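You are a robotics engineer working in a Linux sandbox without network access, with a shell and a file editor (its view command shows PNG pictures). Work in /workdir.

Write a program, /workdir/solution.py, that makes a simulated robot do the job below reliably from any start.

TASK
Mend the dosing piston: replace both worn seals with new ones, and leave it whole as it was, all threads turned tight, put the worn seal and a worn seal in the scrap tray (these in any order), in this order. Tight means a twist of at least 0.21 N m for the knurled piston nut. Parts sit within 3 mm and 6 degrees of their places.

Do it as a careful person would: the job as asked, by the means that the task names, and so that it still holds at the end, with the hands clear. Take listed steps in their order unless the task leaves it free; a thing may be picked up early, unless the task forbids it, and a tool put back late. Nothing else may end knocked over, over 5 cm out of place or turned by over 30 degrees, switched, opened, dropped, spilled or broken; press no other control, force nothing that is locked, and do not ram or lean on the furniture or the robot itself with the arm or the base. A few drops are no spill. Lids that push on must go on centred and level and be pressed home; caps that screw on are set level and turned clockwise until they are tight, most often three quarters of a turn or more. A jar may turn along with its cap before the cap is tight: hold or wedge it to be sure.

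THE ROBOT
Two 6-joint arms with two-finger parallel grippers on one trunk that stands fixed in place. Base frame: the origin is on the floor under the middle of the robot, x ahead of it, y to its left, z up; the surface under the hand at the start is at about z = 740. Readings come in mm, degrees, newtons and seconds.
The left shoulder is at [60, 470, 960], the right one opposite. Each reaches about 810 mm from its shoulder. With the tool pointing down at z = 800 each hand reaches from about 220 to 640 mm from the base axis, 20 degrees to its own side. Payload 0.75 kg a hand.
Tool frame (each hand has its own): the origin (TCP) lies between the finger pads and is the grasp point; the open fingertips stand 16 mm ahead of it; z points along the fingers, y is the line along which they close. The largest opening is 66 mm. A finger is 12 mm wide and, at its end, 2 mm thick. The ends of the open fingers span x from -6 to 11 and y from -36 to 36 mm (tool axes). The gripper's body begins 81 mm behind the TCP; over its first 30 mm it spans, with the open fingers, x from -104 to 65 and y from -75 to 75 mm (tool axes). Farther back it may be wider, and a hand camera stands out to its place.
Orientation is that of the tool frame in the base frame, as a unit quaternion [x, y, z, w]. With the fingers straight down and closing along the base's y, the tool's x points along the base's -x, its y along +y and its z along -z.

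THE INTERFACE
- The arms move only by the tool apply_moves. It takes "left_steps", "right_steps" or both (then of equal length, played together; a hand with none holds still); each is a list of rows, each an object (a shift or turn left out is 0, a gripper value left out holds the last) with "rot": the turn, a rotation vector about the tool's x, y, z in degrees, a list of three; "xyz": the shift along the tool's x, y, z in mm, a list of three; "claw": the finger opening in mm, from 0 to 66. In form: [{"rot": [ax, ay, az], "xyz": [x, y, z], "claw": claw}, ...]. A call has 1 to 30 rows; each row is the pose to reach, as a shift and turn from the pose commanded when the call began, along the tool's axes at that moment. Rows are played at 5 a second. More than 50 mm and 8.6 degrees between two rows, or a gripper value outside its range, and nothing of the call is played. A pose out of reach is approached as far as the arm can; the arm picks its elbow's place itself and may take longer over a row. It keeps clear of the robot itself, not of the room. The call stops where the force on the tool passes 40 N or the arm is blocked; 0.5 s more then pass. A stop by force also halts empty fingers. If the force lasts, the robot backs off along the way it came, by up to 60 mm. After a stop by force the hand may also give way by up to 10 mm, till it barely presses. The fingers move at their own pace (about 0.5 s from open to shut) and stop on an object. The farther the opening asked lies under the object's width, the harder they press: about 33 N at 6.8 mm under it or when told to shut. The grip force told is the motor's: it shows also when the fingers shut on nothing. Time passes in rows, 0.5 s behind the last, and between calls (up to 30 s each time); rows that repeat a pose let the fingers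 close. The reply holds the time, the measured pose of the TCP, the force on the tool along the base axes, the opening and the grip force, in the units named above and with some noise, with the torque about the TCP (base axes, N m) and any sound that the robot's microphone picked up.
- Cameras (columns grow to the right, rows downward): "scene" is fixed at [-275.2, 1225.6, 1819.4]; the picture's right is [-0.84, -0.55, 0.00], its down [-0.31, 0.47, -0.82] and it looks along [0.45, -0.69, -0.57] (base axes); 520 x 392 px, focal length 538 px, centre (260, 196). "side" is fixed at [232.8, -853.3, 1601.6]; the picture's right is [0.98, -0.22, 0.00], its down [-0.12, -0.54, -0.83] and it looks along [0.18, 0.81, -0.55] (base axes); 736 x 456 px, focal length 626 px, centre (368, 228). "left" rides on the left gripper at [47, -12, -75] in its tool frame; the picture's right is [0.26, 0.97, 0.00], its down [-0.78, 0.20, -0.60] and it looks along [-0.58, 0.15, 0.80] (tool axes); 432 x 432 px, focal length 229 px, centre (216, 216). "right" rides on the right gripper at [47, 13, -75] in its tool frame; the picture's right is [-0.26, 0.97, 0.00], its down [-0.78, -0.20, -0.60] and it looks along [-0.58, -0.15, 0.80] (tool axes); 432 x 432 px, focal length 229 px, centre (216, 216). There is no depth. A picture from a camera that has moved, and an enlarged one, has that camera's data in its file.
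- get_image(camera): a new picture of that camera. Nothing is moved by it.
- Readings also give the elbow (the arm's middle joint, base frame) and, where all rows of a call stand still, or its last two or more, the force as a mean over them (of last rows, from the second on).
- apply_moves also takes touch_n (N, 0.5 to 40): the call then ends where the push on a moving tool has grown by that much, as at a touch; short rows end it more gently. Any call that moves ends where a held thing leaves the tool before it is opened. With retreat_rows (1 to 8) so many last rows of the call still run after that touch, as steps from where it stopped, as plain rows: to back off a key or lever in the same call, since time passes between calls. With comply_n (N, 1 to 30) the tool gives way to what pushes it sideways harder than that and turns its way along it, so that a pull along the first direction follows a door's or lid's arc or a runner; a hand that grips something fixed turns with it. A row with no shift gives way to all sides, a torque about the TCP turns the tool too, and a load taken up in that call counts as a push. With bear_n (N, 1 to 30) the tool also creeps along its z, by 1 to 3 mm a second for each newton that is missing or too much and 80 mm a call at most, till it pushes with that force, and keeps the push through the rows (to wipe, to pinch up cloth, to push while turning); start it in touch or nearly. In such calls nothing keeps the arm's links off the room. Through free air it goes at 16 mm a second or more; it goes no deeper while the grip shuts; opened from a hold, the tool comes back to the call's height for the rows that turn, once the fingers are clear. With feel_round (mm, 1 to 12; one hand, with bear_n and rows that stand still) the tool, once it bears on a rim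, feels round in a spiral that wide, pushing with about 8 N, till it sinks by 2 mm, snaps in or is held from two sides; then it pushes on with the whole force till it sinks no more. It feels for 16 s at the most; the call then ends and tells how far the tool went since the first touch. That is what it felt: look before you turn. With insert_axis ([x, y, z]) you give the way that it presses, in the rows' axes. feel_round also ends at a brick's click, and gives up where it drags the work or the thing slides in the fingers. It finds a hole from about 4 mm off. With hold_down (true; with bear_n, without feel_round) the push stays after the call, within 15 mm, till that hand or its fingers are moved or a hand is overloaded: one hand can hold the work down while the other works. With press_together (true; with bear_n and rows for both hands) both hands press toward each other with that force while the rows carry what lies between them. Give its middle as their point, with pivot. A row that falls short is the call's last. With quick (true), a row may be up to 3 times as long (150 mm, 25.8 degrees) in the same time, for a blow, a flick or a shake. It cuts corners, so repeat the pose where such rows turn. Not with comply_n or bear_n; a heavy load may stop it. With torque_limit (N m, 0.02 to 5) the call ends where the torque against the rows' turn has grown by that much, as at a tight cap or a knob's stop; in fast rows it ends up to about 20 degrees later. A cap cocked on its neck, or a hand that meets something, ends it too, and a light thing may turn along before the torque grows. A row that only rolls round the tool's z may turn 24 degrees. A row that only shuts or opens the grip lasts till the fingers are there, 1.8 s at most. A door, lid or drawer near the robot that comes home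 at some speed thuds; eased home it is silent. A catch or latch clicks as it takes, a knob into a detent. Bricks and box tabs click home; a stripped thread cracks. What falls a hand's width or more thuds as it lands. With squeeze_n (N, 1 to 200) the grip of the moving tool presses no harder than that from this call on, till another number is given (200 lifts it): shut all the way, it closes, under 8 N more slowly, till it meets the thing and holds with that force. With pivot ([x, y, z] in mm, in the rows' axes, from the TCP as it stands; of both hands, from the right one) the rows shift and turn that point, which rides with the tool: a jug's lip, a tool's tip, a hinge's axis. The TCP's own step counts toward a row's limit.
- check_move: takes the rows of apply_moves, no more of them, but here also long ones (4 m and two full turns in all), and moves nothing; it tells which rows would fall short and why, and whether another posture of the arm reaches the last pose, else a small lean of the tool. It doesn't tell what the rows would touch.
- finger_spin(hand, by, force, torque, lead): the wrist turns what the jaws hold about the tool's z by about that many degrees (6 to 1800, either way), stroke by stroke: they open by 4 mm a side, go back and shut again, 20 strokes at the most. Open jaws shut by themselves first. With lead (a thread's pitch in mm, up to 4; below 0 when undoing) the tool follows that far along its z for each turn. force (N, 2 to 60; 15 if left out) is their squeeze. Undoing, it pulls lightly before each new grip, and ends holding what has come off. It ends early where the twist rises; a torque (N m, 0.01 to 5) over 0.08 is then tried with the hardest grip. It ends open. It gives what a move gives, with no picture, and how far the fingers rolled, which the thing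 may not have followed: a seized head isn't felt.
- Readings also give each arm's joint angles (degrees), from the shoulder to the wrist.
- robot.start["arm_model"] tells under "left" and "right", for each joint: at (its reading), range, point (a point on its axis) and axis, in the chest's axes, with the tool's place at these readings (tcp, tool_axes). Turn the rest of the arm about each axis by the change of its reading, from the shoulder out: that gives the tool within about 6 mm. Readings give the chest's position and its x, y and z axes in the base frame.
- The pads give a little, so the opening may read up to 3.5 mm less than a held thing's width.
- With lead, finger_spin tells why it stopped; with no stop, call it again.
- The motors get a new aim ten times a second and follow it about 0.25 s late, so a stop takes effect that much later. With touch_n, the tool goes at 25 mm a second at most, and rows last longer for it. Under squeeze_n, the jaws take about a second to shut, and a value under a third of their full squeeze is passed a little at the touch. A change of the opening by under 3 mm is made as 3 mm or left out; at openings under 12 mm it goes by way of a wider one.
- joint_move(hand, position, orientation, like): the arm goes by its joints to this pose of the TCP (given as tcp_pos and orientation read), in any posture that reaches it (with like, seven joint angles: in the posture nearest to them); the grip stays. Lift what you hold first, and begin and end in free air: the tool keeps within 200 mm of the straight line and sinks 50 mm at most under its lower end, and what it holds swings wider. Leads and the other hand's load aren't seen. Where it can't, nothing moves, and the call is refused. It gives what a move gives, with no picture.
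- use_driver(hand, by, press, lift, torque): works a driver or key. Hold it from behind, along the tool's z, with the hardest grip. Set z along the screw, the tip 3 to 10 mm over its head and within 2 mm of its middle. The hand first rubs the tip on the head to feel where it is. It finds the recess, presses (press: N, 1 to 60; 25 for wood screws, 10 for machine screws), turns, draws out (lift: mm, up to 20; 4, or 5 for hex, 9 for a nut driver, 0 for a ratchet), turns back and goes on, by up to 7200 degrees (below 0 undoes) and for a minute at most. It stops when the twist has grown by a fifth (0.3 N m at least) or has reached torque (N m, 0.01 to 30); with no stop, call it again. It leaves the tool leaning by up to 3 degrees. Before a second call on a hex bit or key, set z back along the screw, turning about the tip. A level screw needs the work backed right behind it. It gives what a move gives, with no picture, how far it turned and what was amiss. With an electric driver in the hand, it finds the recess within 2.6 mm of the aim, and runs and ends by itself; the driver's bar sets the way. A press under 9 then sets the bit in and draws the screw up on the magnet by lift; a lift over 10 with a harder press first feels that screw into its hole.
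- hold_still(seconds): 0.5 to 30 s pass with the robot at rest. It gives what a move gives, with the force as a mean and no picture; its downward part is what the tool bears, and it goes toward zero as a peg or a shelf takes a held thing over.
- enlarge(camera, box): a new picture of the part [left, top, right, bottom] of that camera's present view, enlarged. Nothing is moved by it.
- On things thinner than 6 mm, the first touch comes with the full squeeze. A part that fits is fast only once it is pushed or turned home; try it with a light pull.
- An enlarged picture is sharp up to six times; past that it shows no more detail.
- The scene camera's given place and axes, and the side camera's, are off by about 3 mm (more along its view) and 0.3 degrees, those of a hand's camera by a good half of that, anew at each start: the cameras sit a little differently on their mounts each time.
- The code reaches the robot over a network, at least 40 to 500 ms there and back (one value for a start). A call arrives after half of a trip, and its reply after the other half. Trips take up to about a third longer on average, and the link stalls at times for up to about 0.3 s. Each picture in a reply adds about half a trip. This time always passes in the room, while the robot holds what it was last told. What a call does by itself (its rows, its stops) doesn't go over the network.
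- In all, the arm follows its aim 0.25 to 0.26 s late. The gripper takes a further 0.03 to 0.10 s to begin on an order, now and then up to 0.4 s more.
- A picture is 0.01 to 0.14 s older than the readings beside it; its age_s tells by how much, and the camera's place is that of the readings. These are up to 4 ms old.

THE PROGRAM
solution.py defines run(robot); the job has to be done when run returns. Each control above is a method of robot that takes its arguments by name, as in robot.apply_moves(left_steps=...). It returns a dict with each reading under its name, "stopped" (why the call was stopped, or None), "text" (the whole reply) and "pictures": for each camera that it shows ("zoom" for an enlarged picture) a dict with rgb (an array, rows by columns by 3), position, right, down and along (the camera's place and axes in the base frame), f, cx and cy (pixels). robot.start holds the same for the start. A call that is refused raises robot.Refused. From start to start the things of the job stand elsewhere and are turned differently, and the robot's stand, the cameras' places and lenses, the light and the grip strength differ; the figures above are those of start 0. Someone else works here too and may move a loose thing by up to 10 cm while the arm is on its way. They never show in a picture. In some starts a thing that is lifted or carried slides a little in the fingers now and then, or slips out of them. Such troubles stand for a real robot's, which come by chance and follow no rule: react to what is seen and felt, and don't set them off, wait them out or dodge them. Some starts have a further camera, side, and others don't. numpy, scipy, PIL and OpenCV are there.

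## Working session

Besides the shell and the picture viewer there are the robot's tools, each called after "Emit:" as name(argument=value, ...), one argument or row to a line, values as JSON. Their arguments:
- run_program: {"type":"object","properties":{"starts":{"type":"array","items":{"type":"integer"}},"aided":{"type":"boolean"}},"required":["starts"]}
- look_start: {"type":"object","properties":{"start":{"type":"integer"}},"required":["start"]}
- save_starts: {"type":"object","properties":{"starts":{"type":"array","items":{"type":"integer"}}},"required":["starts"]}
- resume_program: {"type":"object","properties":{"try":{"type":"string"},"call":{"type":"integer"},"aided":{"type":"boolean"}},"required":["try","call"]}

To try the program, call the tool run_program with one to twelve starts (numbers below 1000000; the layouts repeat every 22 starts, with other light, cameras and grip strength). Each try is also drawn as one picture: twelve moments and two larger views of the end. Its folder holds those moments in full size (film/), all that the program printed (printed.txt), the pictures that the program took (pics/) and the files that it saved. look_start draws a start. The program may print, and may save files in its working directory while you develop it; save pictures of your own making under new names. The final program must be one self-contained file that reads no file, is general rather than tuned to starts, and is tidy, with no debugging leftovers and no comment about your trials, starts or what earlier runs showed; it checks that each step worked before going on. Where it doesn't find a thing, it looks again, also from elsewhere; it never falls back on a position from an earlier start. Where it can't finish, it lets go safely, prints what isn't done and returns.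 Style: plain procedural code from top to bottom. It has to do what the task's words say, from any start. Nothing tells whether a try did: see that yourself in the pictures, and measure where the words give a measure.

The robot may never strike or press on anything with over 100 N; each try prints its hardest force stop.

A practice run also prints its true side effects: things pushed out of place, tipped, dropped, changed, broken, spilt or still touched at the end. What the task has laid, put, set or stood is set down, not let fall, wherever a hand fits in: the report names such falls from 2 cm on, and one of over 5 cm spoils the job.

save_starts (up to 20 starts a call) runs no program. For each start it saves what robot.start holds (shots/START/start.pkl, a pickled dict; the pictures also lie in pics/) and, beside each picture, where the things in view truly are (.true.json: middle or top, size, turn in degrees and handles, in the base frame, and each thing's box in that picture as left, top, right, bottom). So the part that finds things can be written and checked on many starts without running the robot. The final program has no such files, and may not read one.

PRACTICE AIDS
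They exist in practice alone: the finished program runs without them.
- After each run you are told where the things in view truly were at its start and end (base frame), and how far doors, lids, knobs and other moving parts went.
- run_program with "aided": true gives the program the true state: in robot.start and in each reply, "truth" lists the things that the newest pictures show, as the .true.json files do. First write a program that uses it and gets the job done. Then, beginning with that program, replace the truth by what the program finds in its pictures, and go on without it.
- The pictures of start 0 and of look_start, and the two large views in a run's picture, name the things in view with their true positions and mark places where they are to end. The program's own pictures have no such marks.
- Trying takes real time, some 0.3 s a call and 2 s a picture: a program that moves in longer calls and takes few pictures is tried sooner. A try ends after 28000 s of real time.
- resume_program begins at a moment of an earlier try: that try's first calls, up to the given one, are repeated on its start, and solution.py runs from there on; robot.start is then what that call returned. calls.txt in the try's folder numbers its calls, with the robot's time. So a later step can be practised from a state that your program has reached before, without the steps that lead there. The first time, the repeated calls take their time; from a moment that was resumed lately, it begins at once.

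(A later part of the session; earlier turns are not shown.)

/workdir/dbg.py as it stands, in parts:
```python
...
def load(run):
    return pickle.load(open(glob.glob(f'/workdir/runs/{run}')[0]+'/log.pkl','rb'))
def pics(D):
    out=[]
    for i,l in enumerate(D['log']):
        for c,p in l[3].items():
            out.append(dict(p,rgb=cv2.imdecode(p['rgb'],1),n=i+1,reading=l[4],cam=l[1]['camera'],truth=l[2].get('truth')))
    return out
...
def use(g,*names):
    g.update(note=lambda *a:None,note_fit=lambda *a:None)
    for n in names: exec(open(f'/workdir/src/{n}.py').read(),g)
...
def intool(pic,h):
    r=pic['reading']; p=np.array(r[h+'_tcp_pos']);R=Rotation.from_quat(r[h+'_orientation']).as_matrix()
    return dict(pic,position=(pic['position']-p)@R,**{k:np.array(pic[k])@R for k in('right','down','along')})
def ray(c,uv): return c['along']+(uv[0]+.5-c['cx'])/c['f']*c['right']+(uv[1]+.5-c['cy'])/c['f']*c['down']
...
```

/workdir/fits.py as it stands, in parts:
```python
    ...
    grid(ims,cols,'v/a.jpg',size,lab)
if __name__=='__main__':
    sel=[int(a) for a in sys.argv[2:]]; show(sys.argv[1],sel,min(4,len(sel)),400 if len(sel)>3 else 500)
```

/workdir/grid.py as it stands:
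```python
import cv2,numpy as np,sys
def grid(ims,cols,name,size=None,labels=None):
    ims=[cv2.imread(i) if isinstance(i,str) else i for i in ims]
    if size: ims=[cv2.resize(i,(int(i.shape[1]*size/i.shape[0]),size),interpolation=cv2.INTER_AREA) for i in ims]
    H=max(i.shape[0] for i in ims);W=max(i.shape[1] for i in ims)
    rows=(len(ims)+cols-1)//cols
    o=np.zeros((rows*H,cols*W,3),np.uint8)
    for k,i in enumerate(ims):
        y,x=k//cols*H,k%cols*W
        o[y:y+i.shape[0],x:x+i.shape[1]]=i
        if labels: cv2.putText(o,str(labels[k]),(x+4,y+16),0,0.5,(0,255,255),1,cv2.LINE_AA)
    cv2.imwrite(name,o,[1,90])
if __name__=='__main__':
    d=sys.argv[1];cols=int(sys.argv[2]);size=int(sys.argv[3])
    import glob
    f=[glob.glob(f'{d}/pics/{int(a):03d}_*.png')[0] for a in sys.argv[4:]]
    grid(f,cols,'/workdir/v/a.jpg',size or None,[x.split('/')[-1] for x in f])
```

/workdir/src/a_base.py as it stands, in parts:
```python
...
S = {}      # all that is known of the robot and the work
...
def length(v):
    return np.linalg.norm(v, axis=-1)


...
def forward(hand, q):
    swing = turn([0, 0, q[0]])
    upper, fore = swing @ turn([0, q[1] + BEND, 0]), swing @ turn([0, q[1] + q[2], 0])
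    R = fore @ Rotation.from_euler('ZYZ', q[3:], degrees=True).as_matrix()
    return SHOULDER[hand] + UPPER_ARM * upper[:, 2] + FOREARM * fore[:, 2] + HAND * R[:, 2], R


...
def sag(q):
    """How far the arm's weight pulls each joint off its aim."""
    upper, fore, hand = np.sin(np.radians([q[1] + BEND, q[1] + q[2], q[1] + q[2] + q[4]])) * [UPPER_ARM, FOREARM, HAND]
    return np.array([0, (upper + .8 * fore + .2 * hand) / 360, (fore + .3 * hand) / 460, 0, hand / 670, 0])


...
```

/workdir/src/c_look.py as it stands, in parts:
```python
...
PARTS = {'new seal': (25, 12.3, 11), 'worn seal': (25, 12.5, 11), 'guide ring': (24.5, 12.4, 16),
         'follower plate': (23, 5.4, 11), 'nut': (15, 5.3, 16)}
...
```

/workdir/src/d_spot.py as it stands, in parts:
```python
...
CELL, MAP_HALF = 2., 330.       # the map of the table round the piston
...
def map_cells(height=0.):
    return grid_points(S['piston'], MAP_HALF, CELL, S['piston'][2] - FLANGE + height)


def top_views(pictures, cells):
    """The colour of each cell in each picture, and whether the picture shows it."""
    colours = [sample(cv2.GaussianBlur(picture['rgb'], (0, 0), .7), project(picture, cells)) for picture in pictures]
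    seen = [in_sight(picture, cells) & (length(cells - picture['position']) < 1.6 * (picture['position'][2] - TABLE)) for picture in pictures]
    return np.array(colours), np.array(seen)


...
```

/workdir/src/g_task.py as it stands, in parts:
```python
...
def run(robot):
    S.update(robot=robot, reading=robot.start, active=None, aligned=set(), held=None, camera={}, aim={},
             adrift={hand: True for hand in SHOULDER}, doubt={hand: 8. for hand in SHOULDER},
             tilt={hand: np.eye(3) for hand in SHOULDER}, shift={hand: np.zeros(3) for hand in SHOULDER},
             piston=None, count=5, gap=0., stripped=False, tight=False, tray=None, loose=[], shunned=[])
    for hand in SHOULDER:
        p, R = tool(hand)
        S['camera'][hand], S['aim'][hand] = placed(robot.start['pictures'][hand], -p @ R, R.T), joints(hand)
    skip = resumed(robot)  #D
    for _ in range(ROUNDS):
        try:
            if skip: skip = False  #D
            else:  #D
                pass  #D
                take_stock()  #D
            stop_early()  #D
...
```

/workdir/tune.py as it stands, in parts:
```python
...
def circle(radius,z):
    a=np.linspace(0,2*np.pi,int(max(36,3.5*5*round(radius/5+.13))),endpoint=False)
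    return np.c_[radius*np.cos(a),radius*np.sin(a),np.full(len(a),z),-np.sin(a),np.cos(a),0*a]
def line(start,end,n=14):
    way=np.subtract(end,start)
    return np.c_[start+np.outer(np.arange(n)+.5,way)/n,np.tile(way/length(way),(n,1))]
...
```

```bash
cd /workdir; cat runs/017_start110/log.txt | cut -c1-150; cat > sv.py <<'EOF'
from dbg import *
import sys
use(globals(),'a_base','b_fit','c_look','d_spot','e_plan')
def survey_pics(D,sv):
    P={p['n']:p for p in pics(D)}
    return [dict(p,rgb=P[p['n']]['rgb'],mask=cv2.imdecode(p['mask'],0)) for p in sv['pictures']]
def tile(run,k=0):
    D=load(run); sv=D['surveys'][k]; S.update(sv['S']); pictures=survey_pics(D,sv)
    cells=map_cells(); col,seen=top_views(pictures,cells)
    d=np.array([((cells-p['position'])@p['along'])/length(cells-p['position']) for p in pictures])*seen
    im=np.take_along_axis(col,d.argmax(0)[None,...,None],0)[0]*seen.any(0)[...,None]; im=np.ascontiguousarray(im[:,:,::-1]).astype(np.uint8)
    for c in cv2.findContours(sv['bare'].astype(np.uint8),cv2.RETR_LIST,cv2.CHAIN_APPROX_NONE)[0]: cv2.polylines(im,[c],True,(0,255,0),1)
    uv=lambda p:tuple(int(round(v)) for v in ((p[:2]-S['piston'][:2]+MAP_HALF)/CELL)[::-1])
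    for p in S['loose']: cv2.circle(im,uv(p['place']),int(PARTS[p['kind']][0]/CELL),(0,255,255),1)
    c,a=S['tray']; cv2.polylines(im,[np.array([uv(c+a@[x*70,y*50,0]) for x,y in((1,1),(1,-1),(-1,-1),(-1,1))])],True,(255,255,0),1)
    c,a,h=S['leaflet']; cv2.line(im,uv(c+a[:,1]*h),uv(c-a[:,1]*h),(255,0,255),2)
    im=np.ascontiguousarray(im[::-1,::-1]); cv2.putText(im,run[-8:],(3,14),0,.5,(255,255,255),1); return im
if __name__=='__main__':
    T=[tile(r.split(':')[0],int((r+':0').split(':')[1])) for r in sys.argv[1:]]
    n=min(4,len(T)); T+=[T[0]*0]*(-len(T)%n)
    cv2.imwrite('v/a.jpg',np.vstack([np.hstack(T[i:i+n]) for i in range(0,len(T),n)]))
EOF
python3 sv.py 017_start110 017_start117; tail -12 runs/017_start117/log.txt | cut -c1-150
```

```text
   0    0.0 candidate 0.83 [542. 160. 815.] left
   6   10.5   fingers 34.0 [1.9  1.87 0.01] 0.91
   8   12.1   fingers 50.0 [1.89 1.87 0.02] 0.9
  10   13.8   fingers 65.9 [ 1.93  1.85 -0.17] 0.9
  11   13.8   measure [7.89 1.56 5.26] [ 1.   -2.62] 0.81
  13   16.5   measure [-0.44  1.28  0.69] [0.04 0.24] 0.84
  13   16.5   heading left 0.77 [540.88 159.62 816.7 ]
  15   19.0   stack [0.47 0.43 0.39 0.56 0.65 0.78 0.63 0.55 0.52 0.44 0.4 ]
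  15   19.0   measure [-0.54 -1.21  0.49] [0.   0.02] 0.78
  21   36.2   leaflet 442 [187.15 -36.2    0.  ] 3.0 265.34
  21   36.2   tray 0.98113275 [410.38 178.41 742.19] 150.0
  21   36.2   spotted new seal [406.38  -1.59 742.19] 0.96
  21   36.2   spotted new seal [640.38  74.41 742.19] 0.96
  22   41.4 END real 24 s, cpu 5 s
   8   13.0   fingers 50.0 [ 0.15 -1.24 -1.63] 0.91
  10   15.0   fingers 65.9 [ 0.16 -1.23 -1.76] 0.93
  11   15.0   measure [ 11.6  -19.99  -4.43] [-3.21  0.28] 0.76
  13   18.3   measure [-0.19  1.45  1.97] [-0.16  0.11] 0.72
  13   18.3   heading right 0.96 [ 430.88 -133.45  815.64]
  15   21.1   stack [0.4  0.38 0.36 0.49 0.61 0.75 0.59 0.52 0.48 0.41 0.36]
  15   21.1   measure [ 0.34 -0.92 -0.24] [-0.17  0.06] 0.75
  21   39.5   leaflet 591 [  88.2  -146.92    0.  ] -39.0 246.77
  21   39.5   tray 0.9927891 [515.33  -9.08 740.39] 132.0
  21   39.5   spotted new seal [ 359.33 -212.08  740.39] 0.97
  21   39.5   spotted new seal [323.33 -28.08 740.39] 0.97
  22   46.4 END real 26 s, cpu 5 s
```

View /workdir/v/a.jpg

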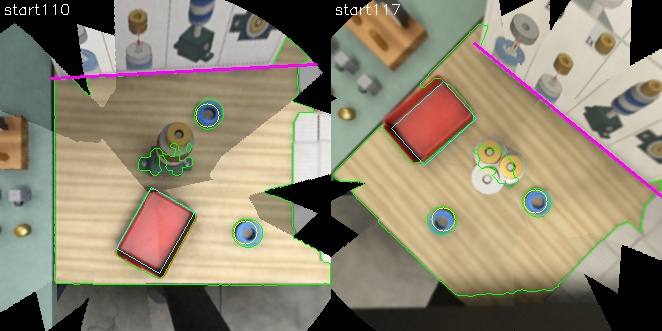

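```bash
cd /workdir; rm early
```

```text
(no output)
```

Emit:
run_program(
  starts=[116,117],
  aided=true,
)

```text
start 116: the program ran to its end; ended at 921 s after 580 calls; force stops 0; side effects: none; picture: runs/018_start116/film.png
truly, at the start (base frame, mm): new seal middle [421.0, -54.0, 745.0], turned 124.0 degrees; guide ring middle [442.0, 113.0, 834.0], turned -90.0 degrees; new seal middle [338.0, -4.0, 745.0], turned 103.0 degrees; follower plate middle [442.0, 113.0, 858.0], turned -90.0 degrees; knurled piston nut middle [442.0, 113.0, 872.0], turned -90.0 degrees; worn seal middle [442.0, 113.0, 820.0], turned -90.0 degrees; worn seal middle [442.0, 113.0, 847.0], turned -90.0 degrees; scrap top [364.0, 200.0, 744.0], turned -56.0 degrees; white spares box left front ear middle [330.0, -165.0, 741.0], turned to -0.0 degrees (shut 90.0, open 0.0); white spares box left side middle [422.0, -165.0, 741.0], turned to -0.0 degrees (shut 90.0, open 0.0); white spares box left back ear middle [514.0, -166.0, 741.0], turned to 0.0 degrees (shut 90.0, open 0.0); white spares box front wall middle [330.0, -272.0, 741.0], turned to -0.0 degrees (shut 90.0, open 0.0); white spares box wall top middle [301.0, -272.0, 741.0], turned to -0.0 degrees (shut 90.0, open 0.0); white spares box inner wall middle [273.0, -272.0, 741.0], turned to -0.0 degrees (shut 90.0, open 0.0); white spares box middle [422.0, -272.0, 741.0], turned -90.0 degrees; scrap tray middle [364.0, 200.0, 754.0], turned -56.0 degrees
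truly, at the end (base frame, mm): new seal middle [442.0, 112.0, 820.0], turned 139.0 degrees; guide ring middle [442.0, 112.0, 834.0], turned -89.0 degrees; new seal middle [442.0, 113.0, 847.0], turned 161.0 degrees; follower plate middle [442.0, 112.0, 858.0], turned -115.0 degrees; knurled piston nut middle [334.0, 47.0, 748.0], turned -93.0 degrees; worn seal middle [250.0, 150.0, 745.0], turned 144.0 degrees; worn seal middle [269.0, -50.0, 745.0], turned -55.0 degrees; scrap top [364.0, 200.0, 744.0], turned -56.0 degrees; knurled coil nut middle [312.0, 453.0, 748.0], turned 90.0 degrees; seal tin middle [322.0, -483.0, 750.0], turned -78.0 degrees; knurled coil nut middle [312.0, 513.0, 748.0], turned 90.0 degrees; knurled coil nut middle [312.0, 393.0, 748.0], turned 90.0 degrees; coil plug middle [377.0, 453.0, 754.0], turned -90.0 degrees; coil plug middle [377.0, 513.0, 754.0], turned -90.0 degrees; coil plug middle [377.0, 393.0, 754.0], turned -90.0 degrees; white spares box right front ear middle [330.0, -380.0, 741.0], turned to -0.0 degrees (shut 90.0, open 0.0)
truly, parts that move: white spares box left front ear turns from 90 (shut) to 0 (open) degrees: -0 at the start, -0 to -0 on the way, -0 at the end; white spares box left side turns from 90 (shut) to 0 (open) degrees: -0 at the start, -0 to -0 on the way, -0 at the end; white spares box left back ear turns from 90 (shut) to 0 (open) degrees: 0 at the start, 0 to 0 on the way, 0 at the end; white spares box front wall turns from 90 (shut) to 0 (open) degrees: -0 at the start, -0 to -0 on the way, -0 at the end; white spares box wall top turns from 90 (shut) to 0 (open) degrees: -0 at the start, -0 to -0 on the way, -0 at the end; white spares box inner wall turns from 90 (shut) to 0 (open) degrees: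 -0 at the start, -0 to -0 on the way, -0 at the end; white spares box right front ear turns from 90 (shut) to 0 (open) degrees: -0 at the start, -0 to -0 on the way, -0 at the end; white spares box right side turns from 90 (shut) to 0 (open) degrees: -0 at the start, -0 to -0 on the way, -0 at the end
Trouble: the nut slipped out of the fingers. Taking stock again.
Trouble: the nut does not go onto the spindle. Taking stock again.
Trouble: the nut is not where it was. Taking stock again.
Trouble: the nut is not where it was. Taking stock again.
Trouble: the nut is not where it was. Taking stock again.
Trouble: the nut is not where it was. Taking stock again.
Trouble: the nut is not where it was. Taking stock again.
Trouble: the nut is not where it was. Taking stock again.
Trouble: the nut is not where it was. Taking stock again.
Trouble: the nut is not where it was. Taking stock again.
Trouble: the nut is not where it was. Taking stock again.
Trouble: the nut is not where it was. Taking stock again.
Not done: building the piston up with new seals, tightening the nut, laying both worn seals in the scrap tray.

start 117: the program ran to its end; ended at 1099 s after 560 calls; force stops 0; side effects: none; picture: runs/018_start117/film.png
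truly, at the start (base frame, mm): new seal middle [321.0, -21.0, 745.0], turned 166.0 degrees; guide ring middle [427.0, -127.0, 834.0], turned -135.0 degrees; new seal middle [356.0, -205.0, 745.0], turned 29.0 degrees; follower plate middle [427.0, -127.0, 858.0], turned -135.0 degrees; knurled piston nut middle [427.0, -127.0, 872.0], turned -135.0 degrees; worn seal middle [427.0, -127.0, 820.0], turned -135.0 degrees; worn seal middle [427.0, -127.0, 847.0], turned -135.0 degrees; scrap top [515.0, -2.0, 744.0], turned -140.0 degrees; piston leaflet middle [598.0, -320.0, 873.0], turned -129.0 degrees; white spares box left back ear middle [282.0, -374.0, 741.0], turned to 0.0 degrees (shut 90.0, open 0.0); white spares box left lid wing middle [338.0, -446.0, 741.0], turned to 0.0 degrees (shut 90.0, open 0.0); white spares box left side middle [217.0, -309.0, 741.0], turned to -0.0 degrees (shut 90.0, open 0.0); scrap tray middle [515.0, -2.0, 754.0], turned -140.0 degrees; white spares box left front ear middle [152.0, -244.0, 741.0], turned to -0.0 degrees (shut 90.0, open 0.0); white spares box back wall middle [207.0, -450.0, 741.0], turned to -0.0 degrees (shut 90.0, open 0.0); knurled coil nut middle [534.0, 163.0, 748.0], turned 45.0 degrees
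truly, at the end (base frame, mm): new seal middle [428.0, -127.0, 820.0], turned 148.0 degrees; guide ring middle [428.0, -127.0, 834.0], turned -136.0 degrees; new seal middle [427.0, -127.0, 847.0], turned 77.0 degrees; follower plate middle [428.0, -127.0, 858.0], turned -156.0 degrees; knurled piston nut middle [301.0, -127.0, 748.0], turned 155.0 degrees; worn seal middle [385.0, 17.0, 745.0], turned -162.0 degrees; worn seal middle [239.0, -46.0, 745.0], turned -3.0 degrees; scrap top [515.0, -2.0, 744.0], turned -140.0 degrees; white spares box lid middle [268.0, -512.0, 741.0], turned to -0.0 degrees (shut 90.0, open 0.0); white spares box back wall middle [207.0, -450.0, 741.0], turned to -0.0 degrees (shut 90.0, open 0.0); white spares box left lid wing middle [338.0, -446.0, 741.0], turned to 0.0 degrees (shut 90.0, open 0.0); white spares box left back ear middle [282.0, -374.0, 741.0], turned to 0.0 degrees (shut 90.0, open 0.0); white spares box lid flap middle [326.0, -570.0, 741.0], turned to 0.0 degrees (shut 90.0, open 0.0); white spares box right lid wing middle [202.0, -582.0, 741.0], turned to 0.0 degrees (shut 90.0, open 0.0); white spares box middle [141.0, -385.0, 741.0], turned -135.0 degrees; white spares box left side middle [217.0, -309.0, 741.0], turned to -0.0 degrees (shut 90.0, open 0.0)
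truly, parts that move: white spares box left back ear turns from 90 (shut) to 0 (open) degrees: 0 at the start, 0 to 0 on the way, 0 at the end; white spares box left lid wing turns from 90 (shut) to 0 (open) degrees: 0 at the start, 0 to 0 on the way, 0 at the end; white spares box left side turns from 90 (shut) to 0 (open) degrees: -0 at the start, -0 to -0 on the way, -0 at the end; white spares box left front ear turns from 90 (shut) to 0 (open) degrees: -0 at the start, -0 to -0 on the way, -0 at the end; white spares box back wall turns from 90 (shut) to 0 (open) degrees: -0 at the start, -0 to -0 on the way, -0 at the end; white spares box lid turns from 90 (shut) to 0 (open) degrees: -0 at the start, -0 to -0 on the way, -0 at the end; white spares box lid flap turns from 90 (shut) to 0 (open) degrees: 0 at the start, 0 to 0 on the way, 0 at the end; white spares box right lid wing turns from 90 (shut) to 0 (open) degrees: 0 at the start, 0 to 0 on the way, 0 at the end
Trouble: the nut slipped out of the fingers. Taking stock again.
Trouble: the new seal is not seen in the fingers. Taking stock again.
Trouble: the nut is not where it was. Taking stock again.
Trouble: the nut is not where it was. Taking stock again.
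Trouble: the nut is not where it was. Taking stock again.
Trouble: the nut is not where it was. Taking stock again.
Trouble: the nut is not where it was. Taking stock again.
Trouble: the nut is not where it was. Taking stock again.
Trouble: the nut is not where it was. Taking stock again.
Trouble: the nut is not where it was. Taking stock again.
Trouble: the nut is not where it was. Taking stock again.
Trouble: the nut is not where it was. Taking stock again.
Not done: building the piston up with new seals, tightening the nut, laying both worn seals in the scrap tray.
```

```bash
cd /workdir; grep -v -E "settled|fingers [0-9]|leaflet|  tray 0" runs/018_start116/log.txt | cut -c1-140 | sed -n '8,175p'
```

```text
  21   36.3   spotted new seal [420.93 -51.76 740.18] 0.95
  21   36.3 CHECKPOINT strip 5
  23   41.7   measure [0.26 0.15 0.84] [ 0.16 -0.07] 0.74
  27   49.9   nut [-0.26 -0.1  -0.89] 0.81 [-0.07  1.89 16.78] [-0.12  0.25]
  29   52.5   shut nut 28.5 32.8
  30   55.8   undone -148.9 0.09 28.5
  34   60.9   nut [-0.42 -0.14  0.41] 0.83 [-0.77  0.29 18.68] [-0.17 -0.2 ]
  35   62.7   shut nut 28.0 33.3
  36   65.9   undone -149.2 0.08 28.0
  40   71.0   nut [-0.5  -0.19  1.61] 0.81 [-0.87  0.49 19.68] [-0.16 -0.08]
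  41   72.8   shut nut 29.0 33.2
  42   76.0   undone -149.3 0.08 29.0
  46   81.2   nut [-0.07 -0.59  2.86] 0.82 [ 0.03 -0.21 20.98] [-0.05 -0.21]
  47   83.0   shut nut 29.0 33.0
  48   86.3   undone -149.5 0.05 29.0
  52   91.4   nut [-0.12 -0.12  4.31] 0.83 [ 0.43 -0.81 23.38] [ 0.17 -0.33]
  53   93.2   shut nut 27.8 32.9
  54   96.5   undone -149.5 0.07 27.8
  58  101.7   nut [-0.25 -0.1   5.56] 0.84 [ 0.13 -1.01 24.48] [ 0.5  -0.47]
  59  103.5   shut nut 28.5 33.3
  60  106.7   undone -149.0 0.06 28.0
  66  113.5   nut [-0.22 -0.13  6.64] 0.83 [ 1.43 -3.01 26.98] [ 0.51 -0.36]
  68  116.1   shut nut 29.0 32.9
  69  119.3   undone -149.3 0.09 29.0
  75  126.2   nut [-0.4  -0.06  7.95] 0.85 [ 0.43 -1.51 27.08] [ 0.3  -0.12]
  77  128.9   shut nut 29.0 33.3
  78  132.2   undone -149.1 0.02 29.0
  84  139.0   nut [-0.26 -0.11  8.26] 0.85 [-1.17  1.59 31.38] [-0.45  0.74]
  86  141.6   shut nut 27.8 32.6
  87  143.8 STOPPED stopped in row 5 (left hand): the held thing left the tool; the commanded pose is now the measured one []
  87  143.8 TROUBLE the nut slipped out of the fingers
  93  149.8   stack [0.28 0.33 0.27 0.47 0.53 0.47 0.49 0.52 0.57 0.7  0.68]
  93  149.8   measure [-0.4   0.14  0.08] [-0.07  0.18] 0.7
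 100  168.1   spotted new seal [338.96  -1.63 741.11] 0.96
 100  168.1   spotted new seal [422.96 -51.63 741.11] 0.95
 100  168.1 CHECKPOINT strip 5
 102  173.5   measure [-0.11 -0.07  0.03] [ 0.03 -0.01] 0.71
 106  182.0   nut [-0.13 -0.2   8.18] 0.85 [ 0.76  0.06 25.67] [0.03 0.06]
 108  184.7   shut nut 28.2 33.4
 109  187.9   undone -149.2 0.02 28.2
 112  190.6 PARK nut left [281.  70. 741.] cost 28 lean 0 yaw 10 room 22
 114  196.5   spot [np.float64(0.0)]
 117  201.7   down [-0.86  0.23  1.87]
 119  203.6 CHECKPOINT strip 4
 123  208.5   measure [ 0.04  0.03 -0.66] [ 0.08 -0.05] 0.67
 131  217.0   shut follower plate 45.0 33.1
 133  219.7 PARK follower plate left [491. 280. 741.] cost 44 lean 0 yaw -60 room 22
 135  223.0   spot [np.float64(0.0), np.float64(0.0)]
 138  228.2   down [-1.14  0.41  0.17]
 140  230.0 CHECKPOINT strip 3
 144  235.5   measure [ 0.21 -0.16  0.11] [-0.2  -0.13] 0.74
 148  241.0   shut worn seal 48.5 33.0
 150  244.1 PARK worn seal left [269. -50. 741.] cost 53 lean 0 yaw 60 room 21
 152  248.7   spot [np.float64(0.07), np.float64(0.0), np.float64(0.0)]
 155  254.0   down [ 1.27 -0.38 -0.53]
 157  255.9 CHECKPOINT strip 2
 161  261.4   measure [-0.21 -0.14  0.09] [-0.15 -0.39] 0.63
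 163  265.0   shut guide ring 47.5 32.7
 165  268.7 PARK guide ring left [293. 286. 741.] cost 78 lean 0 yaw 0 room 24
 167  272.2   spot [np.float64(0.0), np.float64(0.15), np.float64(0.0), np.float64(0.0)]
 170  277.5   down [-2.41  1.3  -1.83]
 172  279.4 CHECKPOINT strip 1
 176  284.8   measure [ 0.21 -0.12 -0.06] [-0.02  0.09] 0.69
 184  294.0   shut worn seal 48.5 32.9
 186  297.9 PARK worn seal left [251. 148. 741.] cost 138 lean 0 yaw -110 room 18
 188  305.9   spot [np.float64(0.13), np.float64(0.0), np.float64(0.0), np.float64(0.0), np.float64(0.12)]
 191  311.2   down [ 0.28  0.68 -0.53]
 193  313.1 CHECKPOINT strip 0
 197  320.9   stack [0.68 0.42 0.31 0.35 0.18 0.14 0.15 0.16 0.17 0.16 0.17]
 197  320.9   measure [-0.12  0.38 -1.13] [0.19 0.11] 0.67
 197  320.9 CHECKPOINT build 0
 197  320.9 PICK new seal left [423. -52. 741.] cost 42 lean 14 yaw 0 room 35
 200  328.2   measure [-1.81 -3.76  0.38] [ 0.13 -0.29] 0.84
 202  330.0   measure [-0.69  0.86 -1.26] [0.4  0.07] 0.87
 205  335.1   shut new seal 45.8 4.5
 209  340.1   held [ 5.62  0.36 23.53] [0.49 0.36 5.48] [-13.11   0.2 ] 0.76
 209  340.1   measure [ 0.11 -1.   -0.24] [-0.12 -0.32] 0.71
 219  350.9   entered [ 5.75 -6.23  3.07]
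 228  358.4   entered [ 0.95 -0.73 -7.13]
 231  361.6   held [ 6.39  0.16 21.76] [ 0.76 -0.2  -1.77] [-14.13   0.32] 0.63
 231  361.6   seated [ 0.25 -0.75  1.01] [-3.6, 4.3, 8.7]
 237  368.0   stack [0.45 0.7  0.33 0.42 0.26 0.21 0.22 0.23 0.25 0.22 0.23]
 237  368.0   measure [-0.07 -0.14  0.99] [-0.55  0.14] 0.7
 237  368.0 CHECKPOINT build 1
 237  368.0 PICK guide ring left [290. 288. 739.] cost 0 lean 0 yaw 0 room 26
 241  375.8   measure [-0.26 -0.12  1.73] [-0.37  0.97] 0.71
 243  377.6   measure [-0.23 -0.52 -0.05] [-0.2   0.04] 0.76
 246  381.7   shut guide ring 47.5 33.1
 250  387.2   held [ 3.56  0.08 20.23] [0.06 0.08 1.11] [2.16 0.11] 0.74
 250  387.2   measure [1.99 0.98 0.34] [ 0.58 -0.74] 0.78
 258  395.8   entered [ 3.66 -4.13 -0.07]
 263  400.1   entered [ 4.66 -2.63  0.03]
 272  407.7   entered [ 0.26 -0.53 -7.47]
 275  410.6   held [ 3.82  0.03 20.32] [ 0.26 -0.05  0.09] [0.98 0.41] 0.56
 275  410.6   seated [ 0.27 -0.71  0.03] [-1.6, 2.2, 12.2]
 281  416.6   stack [0.45 0.48 0.6  0.45 0.24 0.21 0.2  0.22 0.22 0.23 0.23]
 281  416.6   measure [ 0.17 -1.05  0.13] [-0.72 -0.54] 0.6
 281  416.6 CHECKPOINT build 2
 281  416.6 PICK new seal left [339.  -2. 741.] cost 6 lean 0 yaw -40 room 19
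 284  423.6   measure [-1.44 -1.96 -0.4 ] [0.55 0.59] 0.86
 286  425.4   measure [-0.34 -0.28 -0.14] [0.26 0.11] 0.87
 293  433.9   shut new seal 48.0 3.8
 297  439.4   held [ 2.6   0.32 19.27] [-0.9   0.32  1.75] [1.31 0.09] 0.73
 297  439.4   measure [ 0.86 -0.23  0.84] [-0.31 -0.24] 0.63
 306  449.1   entered [ 3.65 -3.41 -3.  ]
 315  456.7   entered [ 4.55 -4.11 -0.2 ]
 321  461.7   entered [ 2.65 -2.01 -4.3 ]
 324  464.5   held [ 4.51  0.11 17.74] [ 1.9  -0.21 -1.53] [-9.33 -0.03] 0.49
 324  464.5   seated [ 1.61 -1.7   1.85] [-3.8, 4.1, 9.7]
 330  470.0   stack [0.53 0.53 0.4  0.62 0.43 0.28 0.33 0.31 0.33 0.33 0.34]
 330  470.0   measure [ 0.46  0.36 -0.65] [ 0.24 -0.85] 0.62
 330  470.0 CHECKPOINT build 3
 330  470.0 PICK follower plate left [490. 281. 741.] cost 6 lean 0 yaw -30 room 19
 333  476.6   measure [-1.21  0.91 -0.65] [-0.14  1.04] 0.7
 335  478.5   measure [-0.44 -0.62  0.22] [-0.1  0.2] 0.72
 338  483.1   shut follower plate 44.0 32.5
 342  488.2   held [ 5.53  0.16 17.48] [ 2.03  0.16 -0.04] [ 0.06 -0.04] 0.83
 342  488.2   measure [ 1.17  0.42 -0.59] [0.9 0.4] 0.75
 353  498.7   entered [ 0.22 -0.09 -4.39]
 356  501.6   held [ 5.5   0.21 17.64] [-0.03  0.05  0.16] [ 0.26 -0.02] 0.73
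 356  501.6   seated [ 0.15 -0.3   0.27] [-4.0, 3.3, 9.4]
 362  507.2   stack [0.27 0.3  0.27 0.3  0.54 0.4  0.38 0.36 0.35 0.35 0.34]
 362  507.2   measure [ 0.96 -0.69  1.85] [-0.96 -1.79] 0.53
 362  507.2 CHECKPOINT build 4
 362  507.2 PICK nut left [280.  71. 743.] cost 1 lean 0 yaw 10 room 21
 365  513.8   measure [-1.23  0.26 -2.04] [0.47 1.38] 0.81
 367  515.6   measure [-0.06  0.17  0.12] [-0.14  0.14] 0.82
 369  518.9   shut nut 28.2 32.9
 373  527.0   held [-0.59  0.08 17.63] [-0.59  0.08 -1.49] [ 0.05 -0.44] 0.82
 373  527.0   measure [ 2.62 -0.68 -1.62] [-0.31 -1.07] 0.66
 383  536.7   entered [ 4.23 -4.38  0.34]
 392  544.2   entered [ 5.23 -3.58  0.34]
 401  551.8   entered [ 5.63 -3.48  0.54]
 408  557.7   entered [ 1.23 -3.08 -1.36]
 408  557.7 TROUBLE the nut does not go onto the spindle
 418  579.4   spotted worn seal [246.06 154.46 740.24] 0.87
 418  579.4   spotted worn seal [266.06 -45.54 740.24] 0.76
 418  579.4 PARK nut left [334.  46. 740.] cost 20 lean 0 yaw 0 room 25
 420  585.3   spot [np.float64(0.0)]
 423  590.5   down [ 0.51 -1.37  0.14]
 429  597.1   stack [0.28 0.26 0.26 0.3  0.53 0.39 0.37 0.36 0.3  0.35 0.35]
 429  597.1   measure [0.11 1.07 1.48] [ 0.24 -0.49] 0.53
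 435  614.7   spotted worn seal [243.35 153.12 741.7 ] 0.87
 435  614.7   spotted worn seal [263.35 -46.88 741.7 ] 0.81
 435  614.7   spotted nut [307.35 391.12 741.7 ] 0.68
 435  614.7 CHECKPOINT build 4
 435  614.7 PICK nut left [307. 391. 742.] cost 0 lean 0 yaw 0 room 54
 438  621.7   measure [ 4.75  2.04 -9.74] [0.18 0.85] 0.17
 438  621.7 TROUBLE the nut is not where it was
 444  629.6   stack [0.24 0.27 0.24 0.3  0.54 0.39 0.38 0.36 0.35 0.35 0.35]
 444  629.6   measure [-0.34  0.07  0.12] [0.15 0.02] 0.54
 450  647.1   spotted worn seal [243.04 150.93 741.82] 0.87
 450  647.1   spotted worn seal [263.04 -49.07 741.82] 0.81
 450  647.1   spotted nut [307.04 388.93 741.82] 0.68
 450  647.1 CHECKPOINT build 4
 450  647.1 PICK nut left [307. 389. 742.] cost 0 lean 0 yaw 0 room 54
 453  654.1   measure [ 3.74  0.5  -5.94] [0.06 0.62] 0.2
 453  654.1 TROUBLE the nut is not where it was
 459  661.8   stack [0.26 0.27 0.23 0.3  0.54 0.39 0.38 0.36 0.36 0.35 0.34]
 459  661.8   measure [ 0.38 -0.15  0.11] [-0.01 -0.16] 0.54
 465  679.3   spotted worn seal [263.16 -49.2  741.92] 0.88
 465  679.3   spotted worn seal [241.16 152.8  741.92] 0.87
 465  679.3   spotted nut [305.16 392.8  741.92] 0.7
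 465  679.3 CHECKPOINT build 4
 465  679.3 PICK nut left [305. 393. 742.] cost 0 lean 0 yaw 0 room 52
 468  686.3   measure [ 6.05  0.43 -8.03] [0.21 0.77] 0.16
 468  686.3 TROUBLE the nut is not where it was
 474  694.3   stack [0.28 0.28 0.23 0.38 0.54 0.39 0.38 0.36 0.35 0.27 0.35]
```

```bash
cd /workdir; cat > calls.py <<'EOF'
from dbg import *
import sys
use(globals(),'a_base')
D=load(sys.argv[1]); a,b=int(sys.argv[2]),int(sys.argv[3]); h=sys.argv[4] if len(sys.argv)>4 else 'left'
for i in range(a,b+1):
    c,args,r,_,_=D['log'][i-1]
    if 'clock' not in r: print(i,c); continue
    rows=args.get(h+'_steps',[]); l=rows[-1] if rows else {}
    print(i,c[:5],len(rows),np.array(l.get('xyz',[0,0,0])).round(1),np.array(l.get('rot',[0,0,0])).round(1),l.get('claw'),'|',np.array(r[h+'_tcp_pos']),np.delete(r[h+'_joint angles'],2),r[h+'_contact_force'],r[h+'_gripper_width'],r['stopped'] or '')
EOF
python3 calls.py 018_start116 78 89; echo; python3 calls.py 018_start116 210 228; grep -c settled runs/018_start116/log.txt; grep settled runs/018_start116/log.txt | awk '{print $4}' | sort | uniq -c;  grep settled runs/018_start117/log.txt | awk '{print $4}' | sort | uniq -c; python3 sv.py 018_start116:3 018_start117:4
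```

```text
78 apply 13 [0 0 0] [   0.     0.  -299.8] None | [442.7 112.7 891. ] [ 43.8  38.2  64.9  -2.1  77.1 149.1] [0.3, 0.1, -0.4] 29.0 
79 apply 1 [-0.2 -1.6 -7.3] [-0.  -0.2  0.8] None | [442.2 113.3 892.5] [ 43.8  38.2  64.6  -2.1  77.8 149.2] [-1.2, 0.8, -2.4] 29.0 
80 apply 1 [-1.   0.5 -1.5] [-0.2 -0.3 -0.1] None | [441.3 113.8 895.1] [ 43.8  38.2  64.1  -2.1  78.8 149.2] [-1.8, 2.8, -1.7] 29.0 
81 apply 1 [-1.7  1.1  3.8] [-0.2 -0.3  0. ] None | [442.1 113.3 896.1] [ 43.8  38.2  63.9  -2.1  78.7 149.2] [2.4, -1.7, -0.6] 29.0 
82 apply 2 [ 1.1 -0.7 -1. ] [ 0.2  0.3 -0. ] 42.0 | [442.3 113.  896.2] [ 43.8  38.2  63.9  -2.1  78.6 149.2] [0.0, 0.0, 0.6] 42.0 
83 apply 13 [0 0 0] [  0.    0.  299.2] 42.0 | [441.9 113.7 896.4] [  43.8   38.2   63.9   -2.1   78.9 -149.4] [-2.3, 0.9, -1.3] 42.0 
84 enlarge
85 apply 1 [-0.3  1.1  5.3] [-0.4  0.2 -0.6] None | [443.4 112.2 892.8] [  43.8   38.2   64.6   -2.1   77.3 -149.6] [2.6, -2.8, 0.1] 42.0 
86 apply 4 [ 1.7 -0.  -1.7] [0.1 0.4 0.2] 0.0 | [443.2 112.  892.8] [  43.8   38.2   64.6   -2.    77.3 -149.6] [-1.6, 0.8, -0.1] 27.8 
87 apply 13 [0 0 0] [   0.     0.  -299.6] None | [457.5 128.3 893.4] [ 41.9  38.2  64.6  -3.2  77.5 -39.7] [-1.0, -0.1, 0.0] 0.0 stopped in row 5 (left hand): the held thing left the tool; the commanded pose is now the measured one
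88 apply 1 [-1.1  1.3 -6. ] [-0.5 -0.6 -0. ] None | [457.1 128.7 893.5] [ 41.9  38.2  64.6  -3.2  77.7 -39.7] [-1.3, 1.2, -0.6] 0.0 
89 apply 2 [ 0.5 -0.4  0. ] [0.1 0.2 0. ] 66.0 | [459.4 129.8 894.5] [ 41.6  38.1  64.5  -3.1  77.5 -40. ] [3.0, -3.1, -0.4] 65.8 

210 apply 2 [12.3 -7.8  3.5] [-0.1  0.5  0.2] None | [443.  109.7 913.3] [44.  27.8 79.7 -2.3 58.8 -1.5] [4.1, -2.8, -0.3] 45.8 
211 apply 6 [14.   0.3 46.5] [ 0.   1.6 -0.2] None | [442.6 111.9 876.2] [44.  30.4 82.8 -2.8 53.8 -1. ] [-0.6, 0.7, 0.9] 47.0 
212 apply 1 [-6.5 -0.3 -9.7] [ 0.3 -0.6 -0.2] None | [440.9 111.5 877.7] [44.  30.4 82.3 -2.4 54.8 -1. ] [-0.4, 0.8, -0.8] 47.0 
213 apply 1 [-1.3  1.2 -0.5] [-0.3 -0.3  0.2] None | [442.4 111.4 878.2] [44.  30.4 82.3 -2.8 54.5 -0.9] [-1.2, 0.7, -0.8] 47.0 
214 apply 1 [ 1.1 -0.8  0.2] [ 0.2  0.3 -0.3] None | [442.1 110.6 878.3] [44.  30.4 82.3 -2.4 54.5 -0.9] [-1.1, 0.7, -1.5] 47.0 
215 apply 1 [ 0.8 -0.  -0. ] [ 0.   0.2 -0. ] None | [440.8 111.4 878.4] [44.  30.4 82.2 -2.4 55.  -0.9] [-2.2, 2.4, -0.5] 47.0 
216 apply 1 [1.1 0.8 1.8] [-0.3 -0.   0.2] None | [441.8 110.8 878.9] [44.  30.4 82.2 -2.4 54.7 -0.9] [-1.3, -0.2, -0.2] 47.0 
217 apply 1 [ 1.5 -1.   4.2] [ 0.2 -0.4 -0.1] None | [443.4 109.2 878. ] [44.  30.4 82.5 -2.4 53.6 -0.9] [2.3, -1.7, -0.3] 47.0 
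218 apply 1 [-1.9 -0.1  1.3] [-0.  -0.8  0. ] None | [445.2 106.9 878.4] [44.  30.4 82.6 -2.4 52.5 -0.9] [0.4, -0.5, 0.7] 47.0 
219 apply 1 [-3.2  0.   0.4] [-0. -1.  0.] None | [447.4 105.  878.8] [44.  30.4 82.6 -2.4 51.7 -0.8] [0.2, 0.2, 2.1] 47.0 
220 apply 1 [ 0.5  1.9 -7.5] [-0.4  1.8  0.1] None | [444.7 110.3 881.1] [44.  30.4 81.8 -3.  54.7 -0.9] [-2.2, 2.5, -0.9] 47.0 
221 apply 1 [ 4.6 -1.1  4.1] [ 0.2  0.5 -0. ] None | [444.4 108.9 880.4] [44.  30.4 82.  -2.6 54.1 -0.9] [1.0, -1.3, 1.0] 47.0 
222 apply 1 [2.1 0.9 0.9] [-0.3  0.4  0.2] None | [444.  110.2 879.2] [44.  30.4 82.2 -2.9 54.2 -0.9] [0.7, -1.1, 0.3] 47.0 
223 apply 1 [ 1.1  0.2 -0.2] [-0.1  0.4  0. ] None | [443.2 112.5 877.7] [44.  30.4 82.4 -3.2 54.5 -0.9] [2.5, -1.0, -0.1] 47.0 
224 apply 1 [-1.1 -1.2 -0.4] [ 0.4 -0.2 -0.3] None | [442.2 112.2 876.6] [44.  30.4 82.7 -2.9 54.2 -0.9] [2.5, -1.1, -0.2] 47.0 
225 apply 1 [-2.6  0.2 -1.8] [-0.  -0.4 -0. ] None | [441.3 113.1 876.3] [44.  30.4 82.7 -2.9 54.5 -0.9] [-0.7, 0.2, -0.9] 47.0 
226 apply 1 [2.9 0.3 5.4] [-0.2 -0.3  0.2] None | [442.2 112.2 873.9] [44.  30.4 83.2 -2.9 53.3 -0.9] [2.2, -3.2, 1.0] 47.0 
227 apply 1 [-0.9 -0.2  2.1] [ 0.  -0.7  0. ] None | [442.  111.2 870.2] [44.1 30.4 84.2 -2.9 51.5 -0.9] [2.8, -3.1, 0.8] 47.0 
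228 apply 1 [ 0.4 -1.3  4.1] [ 0.  -0.8  0.1] None | [442.6 110.5 868.6] [44.1 30.4 84.7 -2.9 50.4 -0.9] [0.6, -0.1, 0.7] 47.0 
32
      7 0
      8 1
      2 2
      2 3
      2 4
     11 5
     14 0
      5 1
      2 2
      2 3
      1 4
      2 5
```

View /workdir/v/a.jpg

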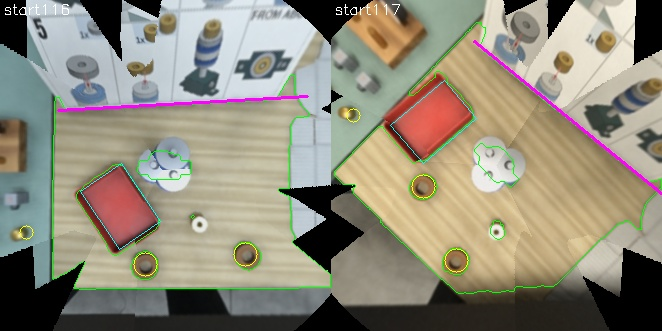

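```bash
cd /workdir; grep -v -E "settled|fingers [0-9]|leaflet|  tray 0|measure|spot|stack|down" runs/018_start117/log.txt | cut -c1-140 | sed -n '18,75p'; python3 - <<'EOF'
from dbg import *
D=load('018_start116'); print(D['log'][86][2]['text'][:900])
EOF
```

```text
  54  106.6   undone -149.2 0.05 27.9
  58  112.2   nut [-0.69  0.34  6.22] 0.77 [-0.16  0.15 25.03] [-0.12  0.21]
  59  114.5   shut nut 28.6 32.9
  60  117.9   undone -149.2 0.04 28.3
  66  125.6   nut [-0.18  0.78  7.67] 0.79 [ 2.24  1.45 26.73] [-0.13  0.05]
  72  132.8   shut nut 29.2 32.9
  73  136.3   undone -149.5 0.03 29.2
  79  144.1   nut [ 0.07 -0.26  8.84] 0.79 [ 1.04  0.45 28.43] [-0.53 -0.39]
  81  147.4   shut nut 28.1 33.0
  82  150.8   undone -149.3 -0.01 27.9
  88  158.8   nut [-0.36 -0.    9.24] 0.78 [ 0.34 -0.25 31.83] [-0.8 -0.6]
  93  165.1   shut nut 27.9 32.8
  94  168.4   undone -149.3 0.04 27.9
 100  176.0   nut [0.14 1.04 9.31] 0.75 [ 0.54 -1.15 36.03] [-0.9 -1. ]
 104  181.3   shut nut 29.0 33.2
 105  183.7 TROUBLE the nut slipped out of the fingers
 117  208.7 CHECKPOINT strip 5
 123  223.7   nut [-0.49 -0.1   7.83] 0.78 [-1.05  0.61 25.45] [-0.01  0.09]
 124  225.8   shut nut 28.3 33.3
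 125  229.2   undone -149.4 0.03 28.1
 128  232.5 PARK nut right [ 305. -134.  741.] cost 18 lean 0 yaw 0 room 24
 135  246.5 CHECKPOINT strip 4
 141  255.8   shut follower plate 43.9 32.4
 143  258.9 PARK follower plate right [ 413. -290.  741.] cost 23 lean 0 yaw 0 room 20
 150  270.0 CHECKPOINT strip 3
 157  281.5   shut worn seal 47.0 32.8
 159  284.9 PARK worn seal right [245. -56. 741.] cost 113 lean 0 yaw 110 room 18
 166  299.3 CHECKPOINT strip 2
 174  313.8   shut guide ring 46.2 32.9
 176  317.8 PARK guide ring right [ 281. -236.  741.] cost 27 lean 0 yaw 0 room 27
 183  328.6 CHECKPOINT strip 1
 190  339.5   shut worn seal 47.2 33.2
 192  343.7 PARK worn seal right [389.  10. 741.] cost 128 lean 0 yaw -40 room 28
 199  355.6 CHECKPOINT strip 0
 203  361.3 CHECKPOINT build 0
 203  361.3 PICK new seal right [ 359. -212.  741.] cost 4 lean 0 yaw -30 room 20
 210  375.8   shut new seal 47.7 4.2
 214  381.2   held [ 1.09 -0.31 17.95] [-2.41 -0.31  0.43] [ 1.21 -0.95] 0.64
 219  389.4   entered [ 2.08  2.36 -5.81]
 222  393.3   held [ 3.26  0.7  22.94] [2.17 1.01 4.99] [ 1.6  -1.92] 0.27
 222  393.3   held [-0.61 -1.99 31.07] [-1.71 -1.68 13.12] [11.25  5.86] 0.34
 222  393.3 TROUBLE the new seal is not seen in the fingers
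 233  415.6 PARK new seal right [ 335. -314.  740.] cost 36 lean -1 yaw 10 room 21
 251  455.6 CHECKPOINT build 0
 251  455.6 PICK new seal right [323. -28. 740.] cost 0 lean 0 yaw 0 room 22
 258  471.0   shut new seal 46.0 3.5
 262  476.6   held [ 3.67 -0.32 18.51] [ 0.17 -0.32  0.99] [ 1.22 -0.65] 0.71
 267  483.7   entered [ 0.73  0.97 -2.68]
 276  493.0   entered [ 0.43 -0.03 -7.78]
 279  496.6   held [ 4.78 -0.13 16.69] [ 1.12  0.18 -1.82] [-0.79 -0.23] 0.55
 279  496.6   seated [-0.38 -0.22  2.72] [-3.5, -2.1, 8.1]
 285  503.5 CHECKPOINT build 1
 285  503.5 PICK guide ring right [ 277. -238.  740.] cost 0 lean 0 yaw 0 room 22
 292  516.8   shut guide ring 46.2 33.1
 296  522.4   held [ 2.5   0.03 17.51] [-1.    0.03 -1.61] [ 0.11 -0.19] 0.69
 303  531.6   entered [ 0.09  0.16 -5.45]
 306  534.8   held [ 2.64  0.07 17.38] [ 0.14  0.04 -0.13] [-0.63 -0.27] 0.56
 306  534.8   seated [ 0.55  0.06 -0.13] [-5.6, -4.7, 8.0]
clock: 143.8
left_tcp_pos: [457.5, 128.3, 893.4]
left_orientation: [0.657, 0.753, 0.027, -0.002]
left_contact_force: [-1.0, -0.1, 0.0]
left_ft_torque: [0.02, 0.03, 0.02]
left_gripper_width: 0.0
left_finger_force: 24.7
left_joint angles: [41.9, 38.2, 0.0, 64.6, -3.2, 77.5, -39.7]
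left_elbow: [233.0, 315.0, 1159.1]
right_tcp_pos: [255.6, -472.0, 1101.2]
right_orientation: [0.0, 1.0, 0.001, 0.004]
right_contact_force: [0.3, -0.2, 0.0]
right_ft_torque: [-0.03, 0.01, 0.01]
right_gripper_width: 66.0
right_finger_force: 0.2
right_joint angles: [-0.7, -30.6, 0.0, 110.5, 0.1, 99.7, -0.8]
right_elbow: [-40.9, -469.0, 1249.0]
left joints allow a turn about the tool's z of: [130.0, -210.0]
chest position: [0.2, 0.0, 960.0]
chest axes: [[1.0, 0.0, 0.0], [0.0, 1.0, 0.0], [0.0, 0.0, 1.0]]
stopped in row 5 (left hand): the held thing left the tool; the commanded pose is now the measured one
```

```bash
cd /workdir; cat > an20.py <<'EOF'
from dbg import *
import sys
use(globals(),'a_base')
for run in sys.argv[1:]:
    D=load(run); M=D['moves']
    print(run,len(M))
    q=np.array([m[7] for m in M]); aim=np.array([m[8] for m in M]); hd=np.array([m[4] for m in M]); tq=np.array([m[3] for m in M]); last=np.array([m[5] for m in M])
    e=np.array([m[6]-forward(m[1],m[3])[0] for m in M]); res=aim-q+np.array([sag(x) for x in q])
    ok=np.abs(e).max(1)<6
    for lab,sel in (('slow',last<=3),('fast',last>3)):
        s=ok&sel
        print(' ',lab,s.sum(),'err rms',np.sqrt((e[s]**2).mean(0)))
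        for sg in (1,-1):
            print('    ',sg,' '.join('%5.2f±%.2f'%(np.median(res[s&(hd[:,j]==sg),j]),res[s&(hd[:,j]==sg),j].std()) for j in range(6)))
EOF
python3 an20.py 016_start6 015_start10 018_start116 018_start117
```

```text
016_start6 109
  slow 53 err rms [0.63 0.65 2.09]
     1  0.31±0.08  0.97±0.21  0.24±0.25  0.15±0.11  0.32±0.18  0.31±0.26
     -1 -0.29±0.09 -0.57±0.01 -0.67±0.38 -0.19±0.16  0.05±0.33 -0.37±0.18
  fast 52 err rms [0.72 0.64 1.09]
     1  0.40±0.07  1.14±0.28  0.54±0.27  0.09±0.11  0.19±0.24  0.19±0.18
     -1 -0.26±0.06 -0.72±0.18 -0.62±0.32 -0.11±0.14 -0.15±0.29 -0.28±0.17
015_start10 47
  slow 22 err rms [1.24 0.97 2.29]
     1  0.29±0.05  0.70±0.28  0.47±0.23  0.06±0.17 -0.02±0.21  0.23±0.18
     -1 -0.32±0.08 -0.77±0.00  0.22±0.31 -0.09±0.10 -0.08±0.37 -0.34±0.23
  fast 25 err rms [0.83 1.   1.13]
     1  0.28±0.15  0.62±0.13  0.75±0.22  0.05±0.08  0.09±0.20  0.22±0.12
     -1 -0.29±0.07 -1.00±0.20 -0.20±0.28 -0.06±0.12 -0.00±0.16 -0.55±0.06
018_start116 226
  slow 129 err rms [1.1  1.15 2.24]
     1  0.42±0.11  0.63±0.32  0.44±0.35 -0.07±0.20  0.27±0.32  0.51±0.19
     -1 -0.15±0.16 -0.70±0.31 -0.33±0.43 -0.14±0.14 -0.08±0.33 -0.17±0.32
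  fast 92 err rms [1.02 1.27 1.68]
     1  0.52±0.26  0.58±0.35  0.57±0.41  0.08±0.15  0.15±0.39  0.46±0.32
     -1 -0.20±0.12 -0.77±0.38 -0.40±0.53 -0.22±0.15 -0.04±0.28 -0.15±0.13
018_start117 269
  slow 155 err rms [1.17 0.96 1.96]
     1  0.21±0.20  0.78±0.28  0.43±0.30  0.14±0.17  0.02±0.24  0.27±0.30
     -1 -0.23±0.12 -0.30±0.27 -0.47±0.35 -0.05±0.13 -0.14±0.30 -0.36±0.16
  fast 110 err rms [0.88 0.85 2.  ]
     1  0.20±0.10  1.07±0.32  0.43±0.28  0.18±0.12  0.09±0.37  0.14±0.15
     -1 -0.31±0.10 -0.72±0.30 -0.51±0.63  0.12±0.20 -0.07±0.20 -0.28±0.14
```

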